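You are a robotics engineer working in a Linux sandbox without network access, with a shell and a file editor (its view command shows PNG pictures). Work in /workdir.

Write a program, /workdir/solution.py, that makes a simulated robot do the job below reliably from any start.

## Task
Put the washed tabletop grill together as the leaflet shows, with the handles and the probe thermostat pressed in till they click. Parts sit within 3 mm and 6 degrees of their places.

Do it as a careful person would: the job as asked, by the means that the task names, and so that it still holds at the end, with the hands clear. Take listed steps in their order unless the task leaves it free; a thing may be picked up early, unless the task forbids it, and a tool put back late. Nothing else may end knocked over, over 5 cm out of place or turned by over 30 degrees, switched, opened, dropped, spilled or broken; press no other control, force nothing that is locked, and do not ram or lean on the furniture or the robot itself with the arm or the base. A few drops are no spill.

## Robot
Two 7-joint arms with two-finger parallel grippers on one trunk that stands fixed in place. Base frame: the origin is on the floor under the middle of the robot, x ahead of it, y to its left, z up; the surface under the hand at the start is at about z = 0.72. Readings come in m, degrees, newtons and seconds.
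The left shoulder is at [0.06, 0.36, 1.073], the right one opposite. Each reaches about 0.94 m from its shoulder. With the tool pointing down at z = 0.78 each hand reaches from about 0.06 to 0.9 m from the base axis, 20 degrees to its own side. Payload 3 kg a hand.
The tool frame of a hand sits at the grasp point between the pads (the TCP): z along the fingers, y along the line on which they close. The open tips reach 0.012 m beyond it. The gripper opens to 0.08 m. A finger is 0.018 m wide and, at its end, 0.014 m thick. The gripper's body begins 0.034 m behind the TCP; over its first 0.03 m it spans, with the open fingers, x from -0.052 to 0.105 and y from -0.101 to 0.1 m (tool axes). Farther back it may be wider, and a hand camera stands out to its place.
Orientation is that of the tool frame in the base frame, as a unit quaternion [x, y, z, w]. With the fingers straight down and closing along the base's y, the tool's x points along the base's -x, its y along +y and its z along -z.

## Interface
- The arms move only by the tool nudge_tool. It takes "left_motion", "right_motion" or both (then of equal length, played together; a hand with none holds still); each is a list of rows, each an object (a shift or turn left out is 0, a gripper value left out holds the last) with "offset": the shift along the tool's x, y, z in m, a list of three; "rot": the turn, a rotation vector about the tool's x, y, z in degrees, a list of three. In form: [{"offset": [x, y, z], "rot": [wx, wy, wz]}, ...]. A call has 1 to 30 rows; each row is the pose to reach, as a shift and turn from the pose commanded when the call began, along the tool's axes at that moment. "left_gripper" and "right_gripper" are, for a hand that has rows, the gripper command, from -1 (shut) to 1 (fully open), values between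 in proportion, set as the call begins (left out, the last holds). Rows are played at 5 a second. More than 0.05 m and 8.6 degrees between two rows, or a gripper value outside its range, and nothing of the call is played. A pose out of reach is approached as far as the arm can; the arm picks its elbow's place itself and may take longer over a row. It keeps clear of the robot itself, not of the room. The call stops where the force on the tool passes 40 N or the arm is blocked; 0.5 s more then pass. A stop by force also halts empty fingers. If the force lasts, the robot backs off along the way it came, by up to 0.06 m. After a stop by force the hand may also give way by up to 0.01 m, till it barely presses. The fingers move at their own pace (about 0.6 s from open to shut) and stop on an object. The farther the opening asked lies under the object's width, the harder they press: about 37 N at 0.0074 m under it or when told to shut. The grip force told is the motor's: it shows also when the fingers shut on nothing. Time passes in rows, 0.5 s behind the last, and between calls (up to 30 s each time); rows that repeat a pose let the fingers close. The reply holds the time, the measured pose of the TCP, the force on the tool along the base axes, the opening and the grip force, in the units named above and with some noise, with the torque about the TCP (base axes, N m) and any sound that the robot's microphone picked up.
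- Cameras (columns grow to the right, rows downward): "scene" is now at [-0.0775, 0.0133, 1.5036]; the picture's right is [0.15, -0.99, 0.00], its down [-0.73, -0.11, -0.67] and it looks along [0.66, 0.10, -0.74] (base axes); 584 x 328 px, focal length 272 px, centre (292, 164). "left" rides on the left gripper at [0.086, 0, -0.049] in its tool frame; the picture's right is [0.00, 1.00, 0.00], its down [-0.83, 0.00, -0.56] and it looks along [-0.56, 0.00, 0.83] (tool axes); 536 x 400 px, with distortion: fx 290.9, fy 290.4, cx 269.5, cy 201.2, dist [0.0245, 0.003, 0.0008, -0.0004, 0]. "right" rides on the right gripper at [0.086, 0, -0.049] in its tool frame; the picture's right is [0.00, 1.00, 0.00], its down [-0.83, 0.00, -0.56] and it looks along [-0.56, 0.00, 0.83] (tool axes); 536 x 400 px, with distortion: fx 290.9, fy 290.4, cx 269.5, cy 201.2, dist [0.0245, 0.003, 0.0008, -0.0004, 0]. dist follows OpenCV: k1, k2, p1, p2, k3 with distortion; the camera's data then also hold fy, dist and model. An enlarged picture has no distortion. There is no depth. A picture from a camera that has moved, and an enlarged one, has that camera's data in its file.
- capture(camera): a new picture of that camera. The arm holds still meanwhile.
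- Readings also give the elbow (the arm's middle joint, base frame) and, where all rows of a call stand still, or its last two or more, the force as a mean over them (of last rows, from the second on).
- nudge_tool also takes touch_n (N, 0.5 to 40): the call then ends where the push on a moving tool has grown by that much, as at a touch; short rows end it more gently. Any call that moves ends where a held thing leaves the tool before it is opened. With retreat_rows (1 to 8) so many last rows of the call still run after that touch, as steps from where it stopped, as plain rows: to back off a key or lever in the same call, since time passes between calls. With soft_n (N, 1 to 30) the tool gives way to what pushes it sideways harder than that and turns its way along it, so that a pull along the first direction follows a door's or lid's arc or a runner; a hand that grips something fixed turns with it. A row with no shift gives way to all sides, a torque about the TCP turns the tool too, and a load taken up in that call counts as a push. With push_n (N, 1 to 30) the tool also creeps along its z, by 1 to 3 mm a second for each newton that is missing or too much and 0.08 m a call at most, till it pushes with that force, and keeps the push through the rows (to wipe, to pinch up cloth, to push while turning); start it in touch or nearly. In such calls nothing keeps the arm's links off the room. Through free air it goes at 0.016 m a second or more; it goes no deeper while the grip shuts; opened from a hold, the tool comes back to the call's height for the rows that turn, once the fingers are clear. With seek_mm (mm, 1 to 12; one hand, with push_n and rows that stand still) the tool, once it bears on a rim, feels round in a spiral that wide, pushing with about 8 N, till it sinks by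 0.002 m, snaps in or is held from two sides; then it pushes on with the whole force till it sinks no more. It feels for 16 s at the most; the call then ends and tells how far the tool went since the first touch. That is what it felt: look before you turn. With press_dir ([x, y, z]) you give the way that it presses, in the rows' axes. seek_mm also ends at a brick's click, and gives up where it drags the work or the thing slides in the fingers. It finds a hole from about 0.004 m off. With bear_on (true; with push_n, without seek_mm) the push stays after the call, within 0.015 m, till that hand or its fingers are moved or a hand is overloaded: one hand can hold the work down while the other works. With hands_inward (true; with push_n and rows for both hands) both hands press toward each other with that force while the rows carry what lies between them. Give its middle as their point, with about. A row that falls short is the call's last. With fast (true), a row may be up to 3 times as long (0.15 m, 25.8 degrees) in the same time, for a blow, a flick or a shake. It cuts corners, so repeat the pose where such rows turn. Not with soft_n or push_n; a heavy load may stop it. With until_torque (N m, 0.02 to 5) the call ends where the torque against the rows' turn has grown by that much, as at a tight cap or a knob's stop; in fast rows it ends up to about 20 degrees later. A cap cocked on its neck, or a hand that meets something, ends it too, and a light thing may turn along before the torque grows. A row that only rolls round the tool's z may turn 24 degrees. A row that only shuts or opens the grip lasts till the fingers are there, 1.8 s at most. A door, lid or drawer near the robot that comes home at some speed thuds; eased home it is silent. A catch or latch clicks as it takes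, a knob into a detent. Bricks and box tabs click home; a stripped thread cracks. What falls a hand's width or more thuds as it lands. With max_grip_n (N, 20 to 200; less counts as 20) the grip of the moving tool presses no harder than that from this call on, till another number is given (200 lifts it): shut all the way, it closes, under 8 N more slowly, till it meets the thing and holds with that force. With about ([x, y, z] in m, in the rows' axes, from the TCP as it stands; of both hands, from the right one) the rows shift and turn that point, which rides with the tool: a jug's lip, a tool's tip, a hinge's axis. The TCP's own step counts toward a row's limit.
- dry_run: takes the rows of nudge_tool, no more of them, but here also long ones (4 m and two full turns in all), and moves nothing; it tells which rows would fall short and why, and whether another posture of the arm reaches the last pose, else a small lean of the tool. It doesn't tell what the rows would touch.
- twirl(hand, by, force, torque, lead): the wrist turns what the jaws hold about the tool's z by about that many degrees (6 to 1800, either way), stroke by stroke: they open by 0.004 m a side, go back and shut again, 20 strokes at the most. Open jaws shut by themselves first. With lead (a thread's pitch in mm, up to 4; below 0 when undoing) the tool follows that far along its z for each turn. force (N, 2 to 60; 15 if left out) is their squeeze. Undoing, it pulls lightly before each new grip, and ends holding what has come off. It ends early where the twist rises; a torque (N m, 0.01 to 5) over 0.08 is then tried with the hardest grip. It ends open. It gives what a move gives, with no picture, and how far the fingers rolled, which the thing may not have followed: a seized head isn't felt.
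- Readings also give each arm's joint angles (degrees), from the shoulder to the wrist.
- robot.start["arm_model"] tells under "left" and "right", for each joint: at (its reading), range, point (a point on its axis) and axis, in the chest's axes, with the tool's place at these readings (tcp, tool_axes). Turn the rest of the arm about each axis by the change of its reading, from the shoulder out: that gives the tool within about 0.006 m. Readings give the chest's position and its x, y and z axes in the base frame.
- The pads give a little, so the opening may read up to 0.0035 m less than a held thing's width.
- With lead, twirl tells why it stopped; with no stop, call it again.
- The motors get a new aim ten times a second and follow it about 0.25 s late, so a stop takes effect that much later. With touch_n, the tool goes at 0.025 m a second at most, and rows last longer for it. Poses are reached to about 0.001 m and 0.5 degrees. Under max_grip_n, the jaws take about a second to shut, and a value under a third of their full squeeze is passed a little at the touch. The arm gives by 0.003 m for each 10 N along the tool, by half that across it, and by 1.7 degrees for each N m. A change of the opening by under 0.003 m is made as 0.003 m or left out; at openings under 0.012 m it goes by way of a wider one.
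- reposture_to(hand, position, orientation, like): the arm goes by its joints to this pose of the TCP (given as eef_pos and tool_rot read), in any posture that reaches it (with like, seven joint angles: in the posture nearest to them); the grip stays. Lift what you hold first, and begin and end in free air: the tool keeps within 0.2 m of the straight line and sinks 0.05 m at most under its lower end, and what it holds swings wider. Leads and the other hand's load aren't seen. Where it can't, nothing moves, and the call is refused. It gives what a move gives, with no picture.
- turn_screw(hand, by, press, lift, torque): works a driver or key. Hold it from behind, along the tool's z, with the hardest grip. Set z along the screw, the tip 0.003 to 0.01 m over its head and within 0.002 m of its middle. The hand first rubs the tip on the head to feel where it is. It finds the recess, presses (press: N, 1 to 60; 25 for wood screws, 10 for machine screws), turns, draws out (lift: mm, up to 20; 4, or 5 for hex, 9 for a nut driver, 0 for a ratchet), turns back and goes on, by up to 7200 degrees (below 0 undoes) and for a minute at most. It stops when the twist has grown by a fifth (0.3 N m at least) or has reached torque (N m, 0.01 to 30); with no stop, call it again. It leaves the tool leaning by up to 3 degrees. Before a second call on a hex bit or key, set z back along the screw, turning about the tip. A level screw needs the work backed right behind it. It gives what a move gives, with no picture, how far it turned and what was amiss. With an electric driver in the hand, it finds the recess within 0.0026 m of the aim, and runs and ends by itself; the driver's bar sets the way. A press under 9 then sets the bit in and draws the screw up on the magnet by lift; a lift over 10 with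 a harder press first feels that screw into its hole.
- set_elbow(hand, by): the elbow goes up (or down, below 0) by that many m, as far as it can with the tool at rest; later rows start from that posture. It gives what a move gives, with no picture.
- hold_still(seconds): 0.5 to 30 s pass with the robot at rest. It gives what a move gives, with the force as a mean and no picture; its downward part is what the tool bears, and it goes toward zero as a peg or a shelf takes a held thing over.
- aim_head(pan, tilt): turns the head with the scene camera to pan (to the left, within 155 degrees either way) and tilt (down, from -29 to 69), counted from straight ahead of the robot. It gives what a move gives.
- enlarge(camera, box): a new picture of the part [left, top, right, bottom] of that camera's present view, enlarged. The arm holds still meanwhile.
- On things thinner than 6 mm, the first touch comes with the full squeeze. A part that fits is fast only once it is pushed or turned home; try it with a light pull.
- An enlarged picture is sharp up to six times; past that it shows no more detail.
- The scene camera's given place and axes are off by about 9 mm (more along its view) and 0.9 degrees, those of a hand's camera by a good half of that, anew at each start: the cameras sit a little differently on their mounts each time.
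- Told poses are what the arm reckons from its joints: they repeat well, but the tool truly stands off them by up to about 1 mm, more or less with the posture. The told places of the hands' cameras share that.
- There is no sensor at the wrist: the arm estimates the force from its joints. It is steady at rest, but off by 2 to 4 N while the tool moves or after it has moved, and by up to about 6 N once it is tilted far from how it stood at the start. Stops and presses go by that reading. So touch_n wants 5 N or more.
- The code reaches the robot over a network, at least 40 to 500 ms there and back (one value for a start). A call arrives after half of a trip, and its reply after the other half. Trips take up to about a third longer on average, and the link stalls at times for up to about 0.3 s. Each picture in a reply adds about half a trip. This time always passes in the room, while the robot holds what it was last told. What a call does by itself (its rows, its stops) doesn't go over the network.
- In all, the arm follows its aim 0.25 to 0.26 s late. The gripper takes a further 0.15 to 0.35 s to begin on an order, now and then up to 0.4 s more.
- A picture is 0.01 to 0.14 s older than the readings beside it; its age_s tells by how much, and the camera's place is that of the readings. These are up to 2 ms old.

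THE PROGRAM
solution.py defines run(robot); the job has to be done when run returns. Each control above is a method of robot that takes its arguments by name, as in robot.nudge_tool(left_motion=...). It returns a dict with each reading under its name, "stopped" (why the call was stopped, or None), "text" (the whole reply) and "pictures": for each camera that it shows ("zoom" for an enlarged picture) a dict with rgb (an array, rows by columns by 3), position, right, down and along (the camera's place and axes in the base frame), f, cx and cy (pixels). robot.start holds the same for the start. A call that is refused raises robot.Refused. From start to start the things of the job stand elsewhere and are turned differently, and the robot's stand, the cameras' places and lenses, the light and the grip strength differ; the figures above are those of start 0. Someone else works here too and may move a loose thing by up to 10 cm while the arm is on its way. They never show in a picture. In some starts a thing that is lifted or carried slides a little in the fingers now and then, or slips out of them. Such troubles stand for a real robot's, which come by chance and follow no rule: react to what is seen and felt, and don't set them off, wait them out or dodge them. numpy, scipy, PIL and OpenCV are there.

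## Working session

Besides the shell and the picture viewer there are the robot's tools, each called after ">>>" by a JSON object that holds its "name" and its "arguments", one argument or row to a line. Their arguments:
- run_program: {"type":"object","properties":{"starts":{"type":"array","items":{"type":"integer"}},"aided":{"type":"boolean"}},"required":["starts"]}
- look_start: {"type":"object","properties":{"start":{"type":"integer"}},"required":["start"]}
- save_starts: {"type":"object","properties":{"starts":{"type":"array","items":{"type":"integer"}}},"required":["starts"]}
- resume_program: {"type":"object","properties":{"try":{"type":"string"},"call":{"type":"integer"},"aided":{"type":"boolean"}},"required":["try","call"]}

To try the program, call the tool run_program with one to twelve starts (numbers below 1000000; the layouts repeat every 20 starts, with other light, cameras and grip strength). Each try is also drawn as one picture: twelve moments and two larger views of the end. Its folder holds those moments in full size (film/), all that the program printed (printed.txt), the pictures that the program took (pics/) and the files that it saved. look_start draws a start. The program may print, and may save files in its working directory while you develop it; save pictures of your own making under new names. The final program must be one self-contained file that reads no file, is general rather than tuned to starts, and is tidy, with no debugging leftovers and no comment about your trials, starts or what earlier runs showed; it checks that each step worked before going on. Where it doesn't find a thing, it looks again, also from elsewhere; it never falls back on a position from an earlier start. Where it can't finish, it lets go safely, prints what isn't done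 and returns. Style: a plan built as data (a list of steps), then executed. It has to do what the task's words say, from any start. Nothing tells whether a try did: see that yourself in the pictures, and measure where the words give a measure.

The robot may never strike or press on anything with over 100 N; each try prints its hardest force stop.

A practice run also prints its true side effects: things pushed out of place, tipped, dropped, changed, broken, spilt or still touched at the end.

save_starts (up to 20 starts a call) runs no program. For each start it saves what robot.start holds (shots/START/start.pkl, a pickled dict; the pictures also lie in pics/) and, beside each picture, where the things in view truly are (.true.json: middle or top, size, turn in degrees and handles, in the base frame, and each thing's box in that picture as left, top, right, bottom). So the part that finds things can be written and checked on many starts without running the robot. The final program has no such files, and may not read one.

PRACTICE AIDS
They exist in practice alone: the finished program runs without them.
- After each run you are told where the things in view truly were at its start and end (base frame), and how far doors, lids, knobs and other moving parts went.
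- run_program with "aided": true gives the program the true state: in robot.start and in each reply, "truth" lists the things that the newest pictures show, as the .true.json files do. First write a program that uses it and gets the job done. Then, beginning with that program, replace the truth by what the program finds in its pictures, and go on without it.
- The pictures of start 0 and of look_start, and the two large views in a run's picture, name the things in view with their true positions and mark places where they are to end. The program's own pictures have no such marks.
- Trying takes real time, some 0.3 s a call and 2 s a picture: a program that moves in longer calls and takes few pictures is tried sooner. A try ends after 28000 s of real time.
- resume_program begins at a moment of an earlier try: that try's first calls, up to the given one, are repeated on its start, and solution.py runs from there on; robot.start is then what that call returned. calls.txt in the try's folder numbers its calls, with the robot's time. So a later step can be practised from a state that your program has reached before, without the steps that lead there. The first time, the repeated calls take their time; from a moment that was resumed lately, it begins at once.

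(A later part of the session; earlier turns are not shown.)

```bash
cd /workdir && cat src/a_head.py src/b_shape.py src/c_parts.py
```

```text
"""Assembles the tabletop grill shown on the leaflet.

Every part is known by its shape. The hand cameras find it on the table, measure it in the fingers and measure the
place where it belongs; the steps of the leaflet are the list PLAN at the end of this file.
Lengths are in metres and angles in degrees, except that shapes and their places are given in millimetres.
"""
import functools
import itertools
from dataclasses import dataclass, field

import cv2
import numpy as np
from scipy.linalg import block_diag
from scipy.ndimage import gaussian_filter1d
from scipy.spatial.transform import Rotation

MM = 0.001
X, Y, Z = np.eye(3)
OPEN = 80.0


class Trouble(Exception):
    """A step did not go as planned."""


# ---------------------------------------------------------------------------------------------------------- poses

def turn(x=0.0, y=0.0, z=0.0):
    """The pose of a pure turn, given as a rotation vector in degrees."""
    pose = np.eye(4)
    pose[:3, :3] = cv2.Rodrigues(np.radians([float(x), float(y), float(z)]))[0]
    return pose


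def shift(x=0.0, y=0.0, z=0.0):
    pose = np.eye(4)
    pose[:3, 3] = x, y, z
    return pose


def mm(x=0.0, y=0.0, z=0.0):
    return shift(x * MM, y * MM, z * MM)


def inv(pose):
    out = np.eye(4)
    out[:3, :3] = pose[:3, :3].T
    out[:3, 3] = -pose[:3, :3].T @ pose[:3, 3]
    return out


def apply(pose, points):
    return np.asarray(points) @ pose[:3, :3].T + pose[:3, 3]


def unit(v):
    return v / np.maximum(np.linalg.norm(v, axis=-1, keepdims=True), 1e-12)


def as_pose(step):
    """The pose for six numbers: a shift and a rotation vector in radians."""
    return shift(*step[:3]) @ turn(*np.degrees(step[3:6]))


def as_step(pose):
    return np.r_[pose[:3, 3], Rotation.from_matrix(pose[:3, :3]).as_rotvec()]


def apart(a, b):
    """The distance and the angle between two poses."""
    step = as_step(inv(a) @ b)
    return np.linalg.norm(step[:3]), np.degrees(np.linalg.norm(step[3:]))


def heading(pose):
    return np.degrees(np.arctan2(pose[1, 0], pose[0, 0]))


def lean(pose):
    return np.degrees(np.arccos(np.clip(abs(pose[2, 2]), 0, 1)))


def spread(x, y, z, roll, pitch, yaw, about=np.eye(4)):
    """How far a pose may be off: millimetres along, and degrees round, the axes of a frame given in that pose."""
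    axes, point = about[:3, :3], about[:3, 3]
    steps = np.block([[axes, np.cross(point, axes.T).T], [np.zeros((3, 3)), axes]])
    return steps * np.r_[np.array([x, y, z]) * MM, np.radians([roll, pitch, yaw])]


def turns(*angles):
    return [turn(z=angle) for angle in angles]


DOWN = turn(y=180)


# --------------------------------------------------------------------------------------------------------- shapes

class Shape:
    """A rigid thing as points along its edges, and convex solids that hide what lies behind them.

    An edge with a radius stands for a round rod or a rounded corner, of which only the outline shows. An edge may
    have a side that is known to be the brighter one.
    """
    SIDES = 10

    def __init__(self, spacing=2.5):
        self.spacing = spacing
        self.edges = []
        self.planes = np.zeros((0, self.SIDES, 4))
        self.frame = np.zeros((0, 3))
        self.filling = np.zeros((0, 3))

    def add(self, points, tangents, radius=0.0, faces=((0, 0, 0), (0, 0, 0)), bright=(0, 0, 0), glare=0, mark=0):
        rows = np.zeros((len(points), 18))
        rows[:, 0:3], rows[:, 3:6], rows[:, 6] = points * MM, tangents, radius * MM
        rows[:, 7:13], rows[:, 13:16], rows[:, 16], rows[:, 17] = np.ravel(faces), bright, glare, mark
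        self.edges = np.vstack([self.edges, rows]) if len(self.edges) else rows

    def line(self, a, b, **look):
        a, b = np.array(a, float), np.array(b, float)
        length = np.linalg.norm(b - a)
        count = max(int(length / self.spacing + 0.37), min(3, int(length + 0.37)), 1)
        self.add(a + np.outer((np.arange(count) + 0.5) / count, b - a), unit(b - a), **look)

    def loop(self, corners, inside=0, **look):
        """A closed flat outline; inside is 1 where it encloses something brighter and -1 for something darker."""
        corners = np.array(corners, float)
        for a, b in zip(corners, np.roll(corners, -1, 0)):
            inward, along = corners.mean(0) - a, unit(b - a)
            self.line(a, b, bright=inside * unit(inward - along * (inward @ along)), **look)

    def rectangle(self, xs, ys, z, **look):
        self.loop([(xs[0], ys[0], z), (xs[1], ys[0], z), (xs[1], ys[1], z), (xs[0], ys[1], z)], **look)

    def circle(self, centre, size, axis=Z, inside=0, **look):
        u = unit(np.cross(axis, Y))
        v = np.cross(axis, u)
        count = max(12, int(np.pi * size / self.spacing + 0.37))
        angle = np.arange(count)[:, None] * 2 * np.pi / count
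        outward = np.cos(angle) * u + np.sin(angle) * v
        self.add(np.array(centre) + outward * size / 2, np.cross(axis, outward), bright=-inside * outward, **look)

    def prism(self, outline, depth):
        """A solid: a flat convex outline swept along the vector depth."""
        outline, depth = np.array(outline, float) * MM, np.array(depth, float) * MM
        corners = np.vstack([outline, outline + depth])
        normals = unit(np.vstack([np.cross(np.roll(outline, -1, 0) - outline, depth), -depth, depth]))
        anchors = np.vstack([outline, outline[0], outline[0] + depth])
        normals *= np.sign(np.sum(normals * (anchors - corners.mean(0)), 1, keepdims=True))
        planes = np.c_[normals, np.sum(normals * anchors, 1)]
        self.planes = np.concatenate([self.planes, planes[np.arange(self.SIDES) % len(planes)][None]])
        bottom, top = np.split(corners, 2)
        for a, b in zip([*bottom, *top, *bottom], [*np.roll(bottom, 1, 0), *np.roll(top, 1, 0), *top]):
            self.frame = np.vstack([self.frame, np.linspace(a, b, int(np.linalg.norm(b - a) / 0.008) + 2)])
        self.filling = np.vstack([self.filling, 0.6 * corners + 0.4 * corners.mean(0)])

    def block(self, xs, ys, zs):
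        self.prism([(xs[0], ys[0], zs[0]), (xs[1], ys[0], zs[0]), (xs[1], ys[1], zs[0]), (xs[0], ys[1], zs[0])],
                   (0, 0, zs[1] - zs[0]))

    def rod(self, a, b, size, **look):
        a, b = np.array(a, float), np.array(b, float)
        along = unit(b - a)
        u = unit(np.cross(along, X if abs(along[0]) < 0.9 else Y))
        angle = np.arange(8)[:, None] * np.pi / 4
        self.prism(a + size / 2 * (np.cos(angle) * u + np.sin(angle) * np.cross(along, u)), b - a)
        self.line(a, b, radius=size / 2, **look)

    def box(self, xs, ys, zs, rounding=0.0, **look):
        """A solid box with its twelve edges."""
        self.block(*[(low + 0.3 * rounding, high - 0.3 * rounding) for low, high in (xs, ys, zs)])
        inner = np.array([xs, ys, zs], float) + (rounding, -rounding)
        for axis, i, j in itertools.product(range(3), range(2), range(2)):
            u, v = (axis + 1) % 3, (axis + 2) % 3
            ends = np.zeros((2, 3))
            ends[:, axis], ends[:, u], ends[:, v] = inner[axis], inner[u, i], inner[v, j]
            faces = np.eye(3)[u] * (2 * i - 1), np.eye(3)[v] * (2 * j - 1)
            self.line(*ends, radius=rounding, faces=faces, **look)

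    def outline(self, eye):
        """The edges as they face an eye in the shape's frame: points, tangents, brighter sides and marks."""
        e = self.edges
        sharp = e[e[:, 6] == 0]
        parts = [np.c_[sharp[:, 0:6], sharp[:, 13:16], sharp[:, 17]]]
        e = e[e[:, 6] > 0]
        ray = eye - e[:, 0:3]
        ray -= e[:, 3:6] * np.sum(ray * e[:, 3:6], 1, keepdims=True)
        sine = np.minimum(e[:, 6:7] / np.maximum(np.linalg.norm(ray, axis=1, keepdims=True), 1e-9), 1)
        for side in (1, -1):
            outward = side * np.cross(e[:, 3:6], unit(ray)) * np.sqrt(1 - sine ** 2) + unit(ray) * sine
            shows = (np.sum(outward * e[:, 7:10], 1) >= 0) & (np.sum(outward * e[:, 10:13], 1) >= 0)
            rows = np.c_[e[:, 0:3] + outward * e[:, 6:7], e[:, 3:6], -outward * e[:, 16:17], e[:, 17]]
            parts.append(rows[shows])
        rows = np.vstack(parts)
        return rows[:, 0:3], rows[:, 3:6], rows[:, 6:9], rows[:, 9]

    def hides(self, eye, points, margin):
        """Which of the points, given in the shape's frame, are hidden from the eye by the solids grown by margin."""
        if not len(self.planes) or not len(points) or self.beside(np.vstack([eye, points])):
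            return np.zeros(len(points), bool)
        normals = self.planes[..., :3]
        room = (self.planes[..., 3] + margin - normals @ eye)[..., None]
        rate = normals @ (points - eye).T
        rate[np.abs(rate) < 1e-12] = 1e-12
        at = room / rate
        enters = np.where(rate < 0, at, 0).max(1)
        leaves = np.where(rate > 0, at, 1).min(1)
        return (enters < leaves).any(0)

    def bounds(self):
        return np.array([self.frame.min(0), self.frame.max(0)])

    @property
    def middle(self):
        return self.bounds.mean(0)

    def beside(self, points):
        """Whether all the points lie beyond one side of the shape's bounds."""
        return np.any(points.min(0) > self.bounds[1] + MM) or np.any(points.max(0) < self.bounds[0] - MM)

    def distance(self, points, most):
        """How far the nearest of the points, given in the shape's frame, is from the solids; below zero within."""
        points = points[np.all((points > self.bounds[0] - most) & (points < self.bounds[1] + most), 1)]
        return (self.planes[..., :3] @ points.T - self.planes[..., 3:]).max(1).min(initial=most)


def room_between(bodies, others, most=0.02):
    """The least distance between two lists of (shape, pose), as far as it is under most."""
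    for (a, pose_a), (b, pose_b) in itertools.product(bodies, others):
        relative = inv(pose_a) @ pose_b
        most = min(most, a.distance(apply(relative, b.frame), max(most, 0)),
                   b.distance(apply(inv(relative), a.frame), max(most, 0)))
    return most


def housing_shape():
    s = Shape(3)
    s.rectangle((-78, 78), (-118, 118), 62)
    s.rectangle((-78, 78), (-118, 118), 38.2)
    s.rectangle((84.85, 93.15), (-121.5, 121.5), 62, inside=-1)
    s.rectangle((-97, -81), (-16, 16), 62, inside=-1)
    s.loop([(-100, -39, 9.4), (-100, 39, 9.4), (-100, 39, 34.1), (-100, -39, 34.1)])
    s.block((-80, 80), (-120, 120), (4, 38))
    for side in (1, -1):
        s.line((-93, 140 * side, 62), (93, 140 * side, 62))
        s.line((100 * side, -133, 62), (100 * side, 133, 62))
        s.block((-96, 96), sorted((118 * side, 140 * side)), (4, 62))
        s.block(sorted((78 * side, 100 * side)), (-136, 136), (4, 62))
        s.rectangle((-66.5, 76.5), (124.85 * side, 133.15 * side), 62, inside=-1)
        s.block((-48, 48), sorted((140 * side, 164 * side)), (38, 50))
        s.line((-48, 164 * side, 50), (48, 164 * side, 50))
        s.rod((12 * side, -74, 38), (12 * side, -74, 50), 6)
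        s.circle((12 * side, -74, 53), 3.2)
        for end in (1, -1):
            s.line((48 * end, 140 * side, 50), (48 * end, 164 * side, 50))
            s.circle((34 * end, 153 * side, 50), 8.5, inside=-1)
            s.rod((55 * end, 95 * side, 38), (55 * end, 95 * side, 52), 8)
            s.circle((55 * end, 95 * side, 55), 4.8)
    return s


def chute_shape():
    s = Shape(1.5)
    s.block((-9, 9), (-20, 20), (24, 26))
    s.block((-5.1, 5.1), (-13, 13), (0, 24))
    s.rectangle((-9, 9), (-20, 20), 26, inside=1)
    s.rectangle((-5.3, 5.3), (-16.3, 16.3), 26, inside=-1)
    s.rectangle((-9, 9), (-20, 20), 24)
    s.rectangle((-5.1, 5.1), (-13, 13), 0)
    for i, j in itertools.product((1, -1), repeat=2):
        s.line((5.1 * i, 13 * j, 0), (7 * i, 15 * j, 24))
    return s


def reflector_shape():
    s = Shape(3)
    s.block((-70, 70), (-110, 110), (0, 1.3))
    s.box((-1.5, 1.5), (-20, 20), (1.3, 19))
    s.rectangle((-70, 70), (-110, 110), 11)
    s.rectangle((-68, 68), (-108, 108), 11)
    s.rectangle((-70, 70), (-110, 110), 0)
    for side in (1, -1):
        s.block(sorted((70 * side, 68 * side)), (-110, 110), (0, 11))
        s.block((-70, 70), sorted((110 * side, 108 * side)), (0, 11))
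        s.circle((12 * side, -74, 1.3), 9.2, mark=1)
        for end in (1, -1):
            s.circle((55 * side, 95 * end, 1.3), 10.8)
    return s


def insulator_shape():
    s = Shape(1.5)
    s.rod((0, 0, 0), (0, 0, 26), 18)
    for z in (0, 26):
        s.circle((0, 0, z), 18, inside=z > 0)
        s.circle((0, 0, z), 9, inside=-1)
    return s


def element_shape():
    s = Shape(2)
    s.box((-22, 22), (-12, 12), (0, 22))
    s.box((-11.7, 11.7), (147.5, 155.6), (0, 8.2))
    s.rod((-20, 153.4, 12.1), (20, 153.4, 12.1), 6.6, glare=-1)
    for side, x in ((1, 30.3), (-1, -34.1)):
        s.circle((12 * side, 0, 22), 7.4, inside=-1)
        s.rod((12 * side, 12, 12.1), (12 * side, 20, 12.1), 6.6, glare=-1)
        s.rod((17 * side, 27.2, 12.1), (26 * side, 32.9, 12.1), 6.6, glare=-1)
        s.rod((x, 47, 12.1), (x, 137, 12.1), 6.6, glare=-1)
    return s


def plate_shape():
    s = Shape(3)
    s.block((-79.5, 81), (-120, 120), (10, 14))
    s.box((77, 81), (-120, 120), (10, 26))
    s.loop([(-72, 0, 14), (-50.7, 12.3, 14), (-50.7, -12.3, 14)], inside=1, mark=1)
    for side in (1, -1):
        s.box((-81, -77), sorted((12 * side, 120 * side)), (10, 26))
        s.box((-77, 77), sorted((116 * side, 120 * side)), (10, 26))
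    return s


def handle_shape():
    s = Shape(2)
    s.box((-43, 43), (-8, 8), (34, 46), rounding=2.5, glare=-1)
    for side in (1, -1):
        s.rod((34 * side, 0, 12), (34 * side, 0, 34), 14, glare=-1)
        s.circle((34 * side, 0, 12), 14, inside=-1)
    return s


def side_guard_shape():
    s = Shape(2)
    s.prism([(-70, -1, 0), (70, -1, 0), (70, -1, 62), (-15, -1, 62), (-70, -1, 30)], (0, 2, 0))
    s.box((1, 13), (-1, 1), (62, 70), mark=1)
    s.box((63, 70), (-1, 1), (62, 70), mark=1)
    for y in (1, -1):
        for a, b in (((70, 20), (70, 62)), ((63, 62), (13, 62)), ((1, 62), (-15, 62)), ((-15, 62), (-70, 30)),
                     ((-70, 30), (-70, 20))):
            s.line((a[0], y, a[1]), (b[0], y, b[1]))
    return s


def back_guard_shape():
    s = Shape(2.5)
    s.block((-120, 120), (-1, 1), (0, 70))
    for y in (1, -1):
        s.line((-120, y, 70), (120, y, 70))
        for x in (120, -120):
            s.line((x, y, 20), (x, y, 70), mark=1)
    return s


def warmer_shape():
    s = Shape(3)
    s.block((-23, 23), (-139, 139), (10, 11.5))
    for side in (1, -1):
        s.box(sorted((23 * side, 21.5 * side)), (-139, 139), (10, 20))
        s.box((-23, 23), sorted((139 * side, 137.5 * side)), (0, 11.5), mark=1)
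    return s


def thermostat_shape():
    s = Shape(2)
    s.box((-60, 0), (-20, 20), (0, 28), rounding=4, glare=-1)
    s.rod((0, 0, 16), (33, 0, 16), 5)
    s.rod((-36, 0, 28), (-36, 0, 34), 30.5)
    s.circle((-36, 0, 34.5), 30, inside=1, mark=1)
    return s


def cup_shape():
    s = Shape(2)
    s.block((-27, 49.6), (-35.7, 35.7), (1, 20.5))
    s.box((-31, -27.2), (-44, 44), (0, 26), rounding=1, glare=-1)
    s.box((-51.5, -29), (-11, 11), (13, 22), rounding=3, glare=-1, mark=1)
    s.line((50.9, -30, 20.5), (50.9, 30, 20.5), radius=0.5, faces=(X, Z), glare=-1)
    s.line((48.4, -30, 2.5), (48.4, 30, 2.5), radius=2, faces=(X, -Z), glare=-1)
    for side in (1, -1):
        s.line((-20, 37 * side, 20.5), (44, 37 * side, 20.5), radius=0.5, faces=(side * Y, Z), glare=-1)
        s.line((-20, 34.5 * side, 2.5), (44, 34.5 * side, 2.5), radius=2, faces=(side * Y, -Z), glare=-1)
        s.line((45.4, 31.5 * side, 3), (45.4, 31.5 * side, 20), radius=6, faces=(side * Y, X), glare=-1)
    return s


@functools.cache
def finger_shape(gap):
    """Both fingers in the tool's frame, at an opening in whole millimetres."""
    s = Shape(3)
    for side in (1, -1):
        near = gap / 2
        s.block((-9, 9), sorted((near * side, (near + 14) * side)), (-7, 12))
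        s.prism([(-10.5, (near + y) * side, z) for y, z in ((1, -7), (15, -7), (28, -34), (6, -34))], (21, 0, 0))
    return s


def palm_shape():
    """The gripper's body with its camera and the wrist, with a little to spare."""
    s = Shape()
    s.block((-53, 40), (-102, 102), (-120, -33))
    s.block((40, 106), (-35, 35), (-90, -33))
    s.block((-65, 65), (-65, 65), (-260, -120))
    return s


def surroundings_shape():
    """The table and the leaflet's stand behind the rack, in the housing's frame."""
    s = Shape()
    s.block((-300, 300), (-700, 700), (-20, 0))
    s.prism([(237, -310, 0), (400, -310, 270), (400, -310, 0)], (0, 450, 0))
    return s


def pad_shape():
    """The outline of the black pads of the open hand, as its own camera sees them."""
    s = Shape(1)
    for side in (1, -1):
        near, far = (OPEN / 2 + 2.5) * side, (OPEN / 2 + 8.28) * side
        s.line((9.46, near, 8.52), (9.46, far - 0.7 * side, 8.52), bright=Z)
        s.line((9.46, far, 7.5), (9.46, far, -5.27), bright=side * Y)
        s.line((8.5, far, -5.27), (-9.46, far, -5.27), bright=side * Y)
        s.line((-9.46, near, -5.27), (-9.46, far - side, -5.27), bright=-X)
    return s


HOUSING, PADS, PALM, SURROUNDINGS = housing_shape(), pad_shape(), palm_shape(), surroundings_shape()
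```

```bash
cd /workdir && cat src/d_vision.py src/e_arm.py
```

```text
# --------------------------------------------------------------------------------------------------------- vision

class View:
    """A picture without distortion. Its camera's told pose is mended by the shared array mount."""

    def __init__(self, picture, mount=None, blockers=()):
        self.rgb = np.ascontiguousarray(picture["rgb"])
        self.smooth = cv2.GaussianBlur(self.rgb.astype(np.float32), (0, 0), 0.7)
        self.focal = picture["f"]
        self.centre = np.array([picture["cx"], picture["cy"]]) - 0.5
        self.size = np.array(self.rgb.shape[1::-1])
        u, _, v = np.linalg.svd(np.c_[picture["right"], picture["down"], picture["along"]])
        self.told = shift(*picture["position"])
        self.told[:3, :3] = u @ v
        self.mount = np.eye(4) if mount is None else mount
        self.blockers = list(blockers)
        self.usual = float(np.median(self.smooth[::3, ::3].max(2)))
        grain = cv2.Sobel(self.smooth, cv2.CV_32F, 1, 0, scale=1 / 8)
        self.grain = max(float(np.percentile(np.linalg.norm(grain[::3, ::3], axis=2), 30)), 0.3)

    @property
    def pose(self):
        return self.told @ self.mount

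    def project(self, points):
        local = apply(inv(self.pose), points)
        return self.focal * local[..., :2] / np.maximum(local[..., 2:], 1e-3) + self.centre

    def shows(self, points, border=4, others=()):
        """Which points lie in the picture and are hidden by nothing that is known."""
        pixels = self.project(points)
        seen = np.all((pixels > border) & (pixels < self.size - 1 - border), -1)
        for shape, pose in self.blockers + list(others):
            back = inv(pose)
            seen[seen] = ~shape.hides(apply(back, self.pose[:3, 3]), apply(back, points[seen]), 0.4 * MM)
        return seen

    def sample(self, pixels, image=None):
        pixels = pixels.astype(np.float32)
        image = self.smooth if image is None else image
        return cv2.remap(image, pixels[..., 0], pixels[..., 1], cv2.INTER_LINEAR, borderMode=cv2.BORDER_REPLICATE)

    def colours(self, points):
        return self.sample(self.project(np.reshape(points, (1, -1, 3))))[0]

    def ground(self, pixels, height):
        """Where the rays through the pixels meet a level plane."""
        pixels = np.atleast_2d(pixels)
        rays = np.c_[(pixels - self.centre) / self.focal, np.ones(len(pixels))] @ self.pose[:3, :3].T
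        return self.pose[:3, 3] + rays * ((height - self.pose[2, 3]) / np.minimum(rays[:, 2:], -0.05))


class Edges:
    """The edges of a shape that a view should show, and the picture's contrast across each of them."""
    STEP = 0.5

    def __init__(self, view, shape, pose, reach, others=()):
        to_camera = inv(view.pose) @ pose
        eye = inv(to_camera)[:3, 3]
        points, tangents, bright, marks = shape.outline(eye)
        seen = np.linalg.norm(np.cross(unit(points - eye), tangents), axis=1) > 0.25
        seen[seen] = view.shows(apply(pose, points[seen]), others=others)
        seen[seen] = ~shape.hides(eye, points[seen], -0.12 * MM)
        self.index, self.count = np.flatnonzero(seen), int(seen.sum())
        points, tangents, bright, self.marks = points[seen], tangents[seen], bright[seen], marks[seen]
        self.pixels = view.project(apply(pose, points))
        along = unit(view.project(apply(pose, points + tangents * 1e-4)) - self.pixels)
        self.normals = along[:, ::-1] * (-1, 1)
        local = apply(to_camera, points)
        pull = np.c_[self.normals, -np.sum(self.normals * local[:, :2], 1) / local[:, 2]] * view.focal / local[:, 2:]
        self.by_camera = -np.c_[pull, np.cross(local, pull)]
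        pull = pull @ to_camera[:3, :3]
        self.by_pose = np.c_[pull, np.cross(points, pull)]
        self.polarity = np.sign(np.round(np.sum(pull * bright, 1), 6))
        self.floor = 1.2 * view.grain + 0.8
        self.offsets = np.arange(-int(reach / self.STEP) - 1, int(reach / self.STEP) + 2) * self.STEP
        self.contrast = np.zeros((self.count, len(self.offsets)))
        if self.count:
            across = np.r_[self.offsets - self.STEP, self.offsets[-2:] + self.STEP]
            line = self.pixels[:, None] + across[:, None] * self.normals[:, None]
            colour = sum(view.sample(line + k * along[:, None]) for k in (-1.5, 0, 1.5)) / 3
            change = (colour[:, 2:] - colour[:, :-2]) / (2 * self.STEP)
            self.contrast = np.linalg.norm(change, axis=2)
            self.contrast[change.sum(2) * self.polarity[:, None] < 0] = 0

    def response(self):
        return self.contrast ** 2 / (self.contrast ** 2 + (2.5 * self.floor) ** 2)

    def nearest(self, width):
        """For each edge point the offset of the best edge near it, in pixels, and how clear that edge is."""
        c = self.contrast
        peaks = (c[:, 1:-1] >= c[:, :-2]) & (c[:, 1:-1] > c[:, 2:]) & (c[:, 1:-1] > self.floor)
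        merit = peaks * np.sqrt(c[:, 1:-1]) * np.exp(-0.5 * (self.offsets[1:-1] / width) ** 2)
        rows, best = np.arange(self.count), merit.argmax(1) + 1
        left, top, right = (c[rows, best + k] for k in (-1, 0, 1))
        part = np.clip(0.5 * (left - right) / np.minimum(left - 2 * top + right, -1e-6), -0.5, 0.5)
        return self.offsets[best] + part * self.STEP, peaks.any(1) * self.response()[rows, best]

    def weigh(self, width):
        """Offsets, and weights for them that fade where an edge lies farther off than width."""
        offsets, clear = self.nearest(width)
        return offsets, clear / (1 + (2 * offsets / width) ** 2) ** 2


@dataclass
class Fit:
    pose: np.ndarray
    score: float
    count: int


def coarse_fit(shape, pose, views, doubt, others):
    """The pose within the doubt at which the edges meet the most contrast."""
    rng = np.random.default_rng(0)
    probes = [Edges(view, shape, pose, 0, others) for view in views]
    reaches = [min(2.5 * np.percentile(np.linalg.norm(e.by_pose @ doubt, axis=1), 90) + 3, 70) if e.count else 0
               for e in probes]
    if max(reaches) < 5:
        return pose
    found = [Edges(view, shape, pose, max(reaches), others) for view in views]
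    response = np.vstack([e.response() for e in found])
    slopes = np.vstack([e.by_pose for e in found]) @ doubt / Edges.STEP
    keep = np.linspace(0, len(response) - 1, min(len(response), 400)).astype(int)
    response, slopes = response[keep], slopes[keep]
    response -= gaussian_filter1d(response, 12, axis=1, mode="nearest") * 0.7
    middle, rows = response.shape[1] // 2, np.arange(len(response))
    steps = np.vstack([np.zeros(6), rng.normal(size=(3000, 6)) * 1.1])
    for blur, scatter in zip(np.geomspace(max(max(reaches) / 8, 1.2), 1.2, 5), np.geomspace(0.4, 0.04, 5)):
        blurred = gaussian_filter1d(response, blur, axis=1, mode="nearest")
        at = np.clip(np.rint(steps @ slopes.T).astype(int) + middle, 0, 2 * middle)
        merit = blurred[rows, at].mean(1) * (1 - 0.004 * np.sum(steps ** 2, 1))
        best = steps[np.argsort(-merit)[:25]]
        steps = np.vstack([best, np.repeat(best, 40, 0) + rng.normal(size=(1000, 6)) * scatter])
    return pose @ as_pose(doubt @ best[0])


def fit(shape, pose, views, doubt, others=()):
    """Fits a shape's edges to the views, beginning at a pose that may be off by the doubt."""
    start, trust = pose, np.linalg.inv(doubt @ doubt.T)
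    pose = coarse_fit(shape, pose, views, doubt, others)
    for width in (3.0, 2.0, 1.5, 1.2, 1.0, 1.0):
        matrix, vector = trust.copy(), -trust @ as_step(inv(start) @ pose)
        hits, marks = [], []
        for view in views:
            edges = Edges(view, shape, pose, 2 * width + 0.5, others)
            offsets, weights = edges.weigh(width)
            matrix += edges.by_pose.T @ (edges.by_pose * weights[:, None])
            vector += edges.by_pose.T @ (weights * offsets)
            hits.append(edges.nearest(width)[1] * np.exp(-(offsets / 1.3) ** 4))
            marks.append(edges.marks > 0)
        pose = pose @ as_pose(np.linalg.solve(matrix, vector))
    hits, marks = np.concatenate(hits), np.concatenate(marks)
    weights = 1 + marks * 0.3 * len(hits) / max(marks.sum(), 8)
    return Fit(pose, hits @ weights / max(weights.sum(), 30), len(hits))


def edge_maps(view, centre, half, step):
    """For the picture laid flat on a level grid: how well edges answer in 24 directions, by their sign or not."""
    axis = (np.arange(4 * half + 2) - 2 * half - 0.5) * step / 2
    pixels = view.project(np.stack([*np.meshgrid(axis, axis), np.zeros((len(axis),) * 2)], -1) + centre)
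    inside = np.all((pixels > 2) & (pixels < view.size - 3), -1)
    pitch = step / 2 * view.focal / np.linalg.norm(view.pose[:3, 3] - centre)
    flat = view.sample(pixels, cv2.GaussianBlur(view.smooth, (0, 0), max(0.4 * pitch, 0.3)))
    dx, dy = (cv2.Sobel(flat, cv2.CV_32F, k, 1 - k, scale=1 / 8 / pitch) for k in (1, 0))
    dx, dy, power, *double = (cv2.resize(inside * image.sum(2), None, fx=0.5, fy=0.5, interpolation=cv2.INTER_AREA)
                              for image in (dx, dy, dx * dx + dy * dy, dx * dx - dy * dy, 2 * dx * dy))
    double = double / (power + (1.5 + 1.5 * view.grain) ** 2)

    @functools.cache
    def answer(signed, sector):
        angle = sector * np.pi / 12
        edge = np.maximum(double[0] * np.cos(2 * angle) + double[1] * np.sin(2 * angle), 0).astype(np.float32)
        if signed:
            edge *= dx * np.cos(angle) + dy * np.sin(angle) > 0
        return cv2.GaussianBlur(edge, (0, 0), 0.8) - 0.7 * cv2.blur(edge, (13, 13))
    return answer


def search(view, shape, rest, centre, radius, grid, sweep=360.0, keep=5):
    """Candidates for a shape's pose, found by sliding the edges that show from above over the picture laid flat.

    rest is the shape's pose on its support. It is turned about the upright through the sweep, in degrees, and moved
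    within the radius round the centre; grid is the step in millimetres.
    """
    points, tangents, bright, _ = shape.outline(apply(inv(rest), Z))
    eyes = [apply(inv(rest), (x, y, 1)) for x, y in itertools.product((0.2, -0.2), repeat=2)]
    used = sum(shape.hides(eye, points, -0.12 * MM) for eye in eyes) <= 1
    points, tangents, bright = apply(rest, points), tangents @ rest[:3, :3].T, bright @ rest[:3, :3].T
    used = np.flatnonzero(used & (abs(tangents[:, 2]) < 0.7))
    used = used[np.linspace(0, len(used) - 1, min(len(used), 130)).astype(int)]
    points, tangents, bright = points[used], tangents[used], bright[used]
    signed = np.linalg.norm(bright[:, :2], axis=1) > 0.3
    facing = np.where(signed, np.arctan2(bright[:, 1], bright[:, 0]), np.arctan2(tangents[:, 0], -tangents[:, 1]))
    sides = np.where(abs(tangents[:, 0]) > abs(tangents[:, 1]), points[:, 1] > 0, 2 + (points[:, 0] > 0))

    step, extent = grid * MM, np.linalg.norm(points[:, :2], axis=1).max()
    inner, margin = int(radius / step), int(extent / step) + 2
    levels = np.rint((points[:, 2].max() - points[:, 2]) / (3.5 * step)).astype(int)
    maps = {level: edge_maps(view, centre + Z * points[levels == level, 2].mean(), inner + margin, step)
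            for level in set(levels)}

    size, turns = 2 * inner + 1, int(np.radians(sweep) * extent / (1.6 * step)) + 1
    best, best_yaw = np.full((size, size), -1, np.float32), np.zeros((size, size))
    for yaw in ((np.arange(turns) + 0.5) / turns - 0.5) * sweep:
        offsets = np.rint(apply(turn(z=yaw), points)[:, :2] / step).astype(int) + margin
        sectors = np.rint((facing + np.radians(yaw)) * 12 / np.pi).astype(int) % np.where(signed, 24, 12)
        sums = np.zeros((4, size, size), np.float32)
        for (i, j), side, level, sign, sector in zip(offsets, sides, levels, signed, sectors):
            sums[side] += maps[level](sign, sector)[j:j + size, i:i + size]
        total = np.sqrt(np.maximum(sums, 0)).sum(0)
        best_yaw[total > best] = yaw
        np.maximum(best, total, out=best)
    rows, columns = np.nonzero((best == cv2.dilate(best, np.ones((7, 7)))) & (best > 0))
    order = np.argsort(-best[rows, columns])[:keep]
    return [shift(*centre) @ shift((i - inner) * step, (j - inner) * step) @ turn(z=best_yaw[j, i]) @ rest
            for j, i in zip(rows[order], columns[order])]


def sight_pads(view):
    """Shifts a hand camera's mount so that the pads appear where they are; returns the share of edges that agree."""
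    starts = [view.tool @ mm(*offset) for offset in itertools.product((-7, 0, 7), repeat=3)]
    best = max((fit(PADS, start, [view], spread(3, 3, 3, 0.1, 0.1, 0.2)) for start in starts), key=lambda f: f.score)
    view.mount[:] = inv(view.told) @ view.tool @ inv(best.pose) @ view.pose
    return best.score


def calibrate(pad_view, shape, pose, doubt, views, sightings):
    """Finds how a camera truly sits on its hand, from a view of the pads and views of one standing shape.

    sightings are the shape's poses as each view alone gives them. The views' shared mount is changed in place.
    Returns the shape's pose, a factor for the focal length and the least share of edges that agree in a view.
    """
    mount, start, factor = pad_view.mount, pose, 1.0
    told = [view.told for view in (pad_view, *views)]
    for view, sighting in zip(views, sightings):
        view.told = pose @ inv(sighting) @ view.told
    views = [pad_view, *views]
    allowed = np.diag(block_diag(doubt, spread(6, 6, 8, 1, 1, 1), 0.005, spread(0.1, 0.1, 0.1, 0.15, 0.15, 0.15),
                                 *[spread(0.6, 0.6, 0.6, 0.08, 0.08, 0.08)] * len(sightings)))
    for width in (3.0, 3.0, 2.0, 2.0, 1.5, 1.2, 1.0, 1.0):
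        state = np.concatenate([as_step(inv(start) @ pose), as_step(mount), [factor - 1]]
                               + [as_step(inv(first) @ view.told) for first, view in zip(told, views)])
        matrix, vector, agree = np.diag(allowed ** -2), -state / allowed ** 2, []
        for i, view in enumerate(views):
            edges = Edges(view, shape, pose, 2 * width + 0.5) if i else Edges(view, PADS, view.tool, 2 * width + 0.5)
            offsets, weights = edges.weigh(width)
            slopes = np.zeros((edges.count, len(allowed)))
            slopes[:, 0:6] = edges.by_pose * (i > 0)
            slopes[:, 6:12] = slopes[:, 13 + 6 * i:19 + 6 * i] = edges.by_camera
            slopes[:, 12] = np.sum((edges.pixels - view.centre) * edges.normals, 1)
            matrix += 4 * slopes.T @ (slopes * weights[:, None])
            vector += 4 * slopes.T @ (weights * offsets)
            agree.append(np.mean(weights > 0.2))
        step = np.linalg.solve(matrix, vector)
        pose, mount[:], factor = pose @ as_pose(step[0:6]), mount @ as_pose(step[6:12]), factor * (1 + step[12])
        for i, view in enumerate(views):
            view.told = view.told @ as_pose(step[13 + 6 * i:19 + 6 * i])
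            view.focal *= 1 + step[12]
    strays = max(apart(first, view.told)[0] for first, view in zip(told, views))
    return pose, factor, min(agree) if strays < 3 * MM else 0.0


# ----------------------------------------------------------------------------------------------------------- arms

class Camera:
    """A camera on a carrier: a hand, or for the head camera the robot's base."""

    def __init__(self, robot, name, carrier):
        self.robot, self.name = robot, name
        self.first = View(robot.start["pictures"][name])
        self.place = inv(carrier) @ self.first.told
        self.mount = np.eye(4)
        self.focal_scale = 1.0

    def picture(self, carrier, points=None, most=5.0):
        frame = self.first.size
        low, high = np.zeros(2), frame.astype(float)
        if points is not None:
            local = apply(inv(carrier @ self.place @ self.mount), points)
            pixels = self.first.focal * local[:, :2] / np.maximum(local[:, 2:], 0.02) + self.first.centre
            pixels = np.clip(pixels, low, high)
            size = frame * np.clip(np.max((np.ptp(pixels, axis=0) + 10) / frame), 1 / most, 1)
            low = np.clip((pixels.min(0) + pixels.max(0) - size) / 2, 0, frame - size)
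            high = low + size
        box = [int(round(v)) for v in (*low, *high)]
        view = View(self.robot.enlarge(camera=self.name, box=box)["pictures"]["zoom"], self.mount)
        view.focal *= self.focal_scale
        return view


class Arm:
    """One arm with its hand and camera. Moves are given as poses of the tool in the base frame."""
    ROW_SHIFT, ROW_TURN = 0.045, 8.0

    def __init__(self, robot, name):
        self.robot, self.name = robot, name
        self.side = 1 if name == "left" else -1
        self.reply = robot.start
        model = robot.start["arm_model"][name]
        chest = shift(*robot.start["chest position"])
        chest[:3, :3] = np.array(robot.start["chest axes"]).T
        tool = shift(*model["tcp"])
        tool[:3, :3] = Rotation.from_matrix(np.array(model["tool_axes"]).T).as_matrix()
        self.rest_tool = chest @ tool
        self.rest_angles = np.array(model["at"])
        self.points = apply(chest, model["point"])
        self.axes = unit(np.array(model["axis"])) @ chest[:3, :3].T
        self.limits = np.array(model["range"])
        self.camera = Camera(robot, name, self.pose)
        self.load = None                # the part in the fingers
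        self.grip = None                # its pose in the tool's frame
        self.home = shift(0.42, 0.46 * self.side, 1.02) @ DOWN

    # kinematics

    def forward(self, angles):
        """The tool's pose, and the points and axes of the joints."""
        moved, points, axes = np.eye(4), np.zeros((7, 3)), np.zeros((7, 3))
        for i, change in enumerate(np.radians(angles - self.rest_angles)):
            points[i], axes[i] = moved[:3, :3] @ self.points[i] + moved[:3, 3], moved[:3, :3] @ self.axes[i]
            joint = np.eye(4)
            joint[:3, :3] = cv2.Rodrigues(self.axes[i] * change)[0]
            joint[:3, 3] = self.points[i] - joint[:3, :3] @ self.points[i]
            moved = moved @ joint
        return moved @ self.rest_tool, points, axes

    def solve(self, pose):
        """The joint angles that reach a pose with the elbow straight up, or None."""
        towards = pose[:3, 3] - 0.2 * pose[:3, 2] - self.points[0]
        if np.linalg.norm(towards) > 0.83:
            return None
        swing = np.degrees(np.arctan2(towards[1], towards[0])) * self.axes[0, 2]
        angles = np.array([swing, 20.0, 0.0, 110.0, 0.0, 50.0, 0.0])
        reached, _, axes = self.forward(angles)
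        rest = Rotation.from_matrix(pose[:3, :3] @ reached[:3, :3].T).as_quat()
        angles[6] = np.degrees(2 * np.arctan2(rest[:3] @ axes[6], rest[3]))
        free = [0, 1, 3, 4, 5, 6]
        for _ in range(30):
            reached, points, axes = self.forward(angles)
            error = np.r_[pose[:3, 3] - reached[:3, 3], cv2.Rodrigues(pose[:3, :3] @ reached[:3, :3].T)[0].ravel()]
            if np.linalg.norm(error) < 2e-4:
                middle = self.limits[6].mean()
                angles[6] = (angles[6] - middle + 180) % 360 - 180 + middle
                return angles
            slopes = np.c_[np.cross(axes, reached[:3, 3] - points), axes].T[:, free]
            step = np.degrees(slopes.T @ np.linalg.solve(slopes @ slopes.T + 1e-5 * np.eye(6), error))
            angles[free] += step * min(1, 30 / np.abs(step).max())
            angles[3] = max(angles[3], 29.0)
        return None

    def strain(self, pose):
        """How awkward a pose is: near zero where it is easy, infinite where it is not to be used."""
        angles = self.solve(pose)
        if angles is None:
            return np.inf
        room = np.minimum(angles - self.limits[:, 0], self.limits[:, 1] - angles)
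        margins = np.array([room.min() - 6, (angles[3] - 38) * 0.8, angles[5] - 12, (115 - abs(angles[4])) * 0.6])
        return np.inf if margins.min() < 0 else float(np.sum((np.maximum(25 - margins, 0) / 12) ** 2))

    # readings

    @property
    def pose(self):
        pose = shift(*self.reply[self.name + "_eef_pos"])
        pose[:3, :3] = Rotation.from_quat(self.reply[self.name + "_tool_rot"]).as_matrix()
        return pose

    @property
    def angles(self):
        return np.array(self.reply[self.name + "_joint angles"])

    @property
    def force(self):
        return np.array(self.reply[self.name + "_wrist_force"])

    @property
    def opening(self):
        return self.reply[self.name + "_finger_gap"] / MM

    def bodies(self, tool, gap=None):
        """The hand at a pose, with what it holds."""
        hand = [(finger_shape(round(self.opening if gap is None else gap)), tool), (PALM, tool)]
        return hand + ([(self.load.kind.shape, tool @ self.grip)] if self.load else [])

    def limbs(self):
        """The upper arm and the forearm where they are now."""
        shape, points = Shape(1000), self.forward(self.angles)[1] / MM
        shape.rod(points[1], points[3], 150)
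        shape.rod(points[3], points[5], 130)
        return shape, np.eye(4)

    # moves

    def rows(self, poses):
        back = inv(self.pose)
        steps = [as_step(back @ pose) for pose in poses]
        return [{"offset": step[:3].tolist(), "rot": np.degrees(step[3:]).tolist()} for step in steps]

    def play(self, poses, gap=None, **options):
        """Plays one call of rows; returns why it was stopped, if it was."""
        options[self.name + "_motion"] = self.rows(poses)
        if gap is not None:
            options[self.name + "_gripper"] = float(np.clip(2 * gap / OPEN - 1, -1, 1))
        self.reply = self.robot.nudge_tool(**options)
        return self.reply["stopped"]

    def pace(self, path, speed=1.0):
        """Rows along a list of poses, which begin and end gently."""
        path = [self.pose] + list(path)
        steps = [as_step(inv(a) @ b) for a, b in zip(path, path[1:])]
        sizes = [max(np.linalg.norm(s[:3]) / self.ROW_SHIFT, np.degrees(np.linalg.norm(s[3:])) / self.ROW_TURN, 1e-6)
                 for s in steps]
        marks = np.r_[0, np.cumsum(sizes)] / speed
        count = int(np.ceil(marks[-1] + 1))
        strides = np.ones(count)
        strides[[0, -1]] = 0.5
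        poses = []
        for at in np.cumsum(strides) / strides.sum() * marks[-1]:
            i = min(np.searchsorted(marks, at, "right") - 1, len(steps) - 1)
            poses.append(path[i] @ as_pose(steps[i] * (at - marks[i]) / (marks[i + 1] - marks[i])))
        return poses

    def go(self, *path, speed=1.0, gap=None, rest=1, **options):
        """Moves along straight pieces through the poses; returns why it was stopped, if it was."""
        poses = self.pace(path, speed) + [path[-1]] * rest
        while poses:
            count = len(poses) if len(poses) <= 30 and self.short_turn(poses) else 20
            part, poses = poses[:count], poses[count:]
            stopped = self.play(part, gap, **options)
            if stopped:
                return stopped
            distance, angle = apart(self.pose, part[-1])
            if poses and (distance > 0.004 or angle > 0.5):
                if distance > 0.02 or angle > 5:
                    return "fell short"
                poses.insert(0, part[-1])
        return None

    def feel(self, pose, force, stride=1.2):
        """Creeps to a pose, by so many millimetres a row, till it is there or the push has grown by the force."""
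        return self.go(pose, speed=stride * MM / self.ROW_SHIFT, touch_n=force)

    def set_gap(self, gap):
        return self.play([self.pose] * 4, gap)

    def short_turn(self, poses):
        return max(apart(self.pose, pose)[1] for pose in poses) < 170

    def settle(self, pose, within=0.25 * MM):
        """Takes out what is left between the tool and a pose."""
        for _ in range(3):
            distance, angle = apart(self.pose, pose)
            if distance < within and angle < 0.2:
                break
            self.go(pose, speed=0.3)

    def route(self, pose, height):
        """A path at a height from over the tool to over a pose, on which the wrist turns as its joints allow."""
        start, goal = self.solve(self.pose), self.solve(pose)
        if goal is None:
            raise Trouble("a pose is out of the %s arm's reach" % self.name)
        start = self.angles if start is None else start
        a, b = self.pose[:3, 3], pose[:3, 3]
        a, b = np.r_[a[:2], max(a[2], height)], np.r_[b[:2], max(b[2], height)]
        first, last = (inv(self.forward(angles)[0]) @ end for angles, end in ((start, self.pose), (goal, pose)))
        path = []
        for share in np.linspace(0, 1, 9):
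            between = self.forward(start + (goal - start) * share)[0]
            between = between @ as_pose(as_step(first) * (1 - share) + as_step(last) * share)
            between[:3, 3] = a + (b - a) * share
            path.append(between)
        return path

    def raise_elbow(self):
        """Brings the elbow back up if it has swung to a side."""
        angles = self.solve(self.pose)
        if angles is None:
            return
        if np.linalg.norm(self.forward(angles)[1][3] - self.forward(self.angles)[1][3]) > 0.06:
            self.reply = self.robot.set_elbow(hand=self.name, by=0.2)

    # pictures

    def viewpoint(self, target, bearing, slant, distance, roll=0.0):
        """The tool pose from which the camera looks at a target, along a bearing and a slant from straight down."""
        eye = shift(*target) @ turn(z=bearing) @ turn(y=-slant) @ turn(z=90) @ turn(x=180) @ turn(z=roll)
        return eye @ shift(z=-distance) @ inv(self.camera.place @ self.camera.mount)

    def picture(self, points=None):
        """An enlarged picture that takes in the points, or the camera's whole view."""
        view = self.camera.picture(self.pose, points)
        view.tool = view.told @ inv(self.camera.place)
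        view.blockers = [(finger_shape(round(self.opening)), view.tool)]
        return view
```

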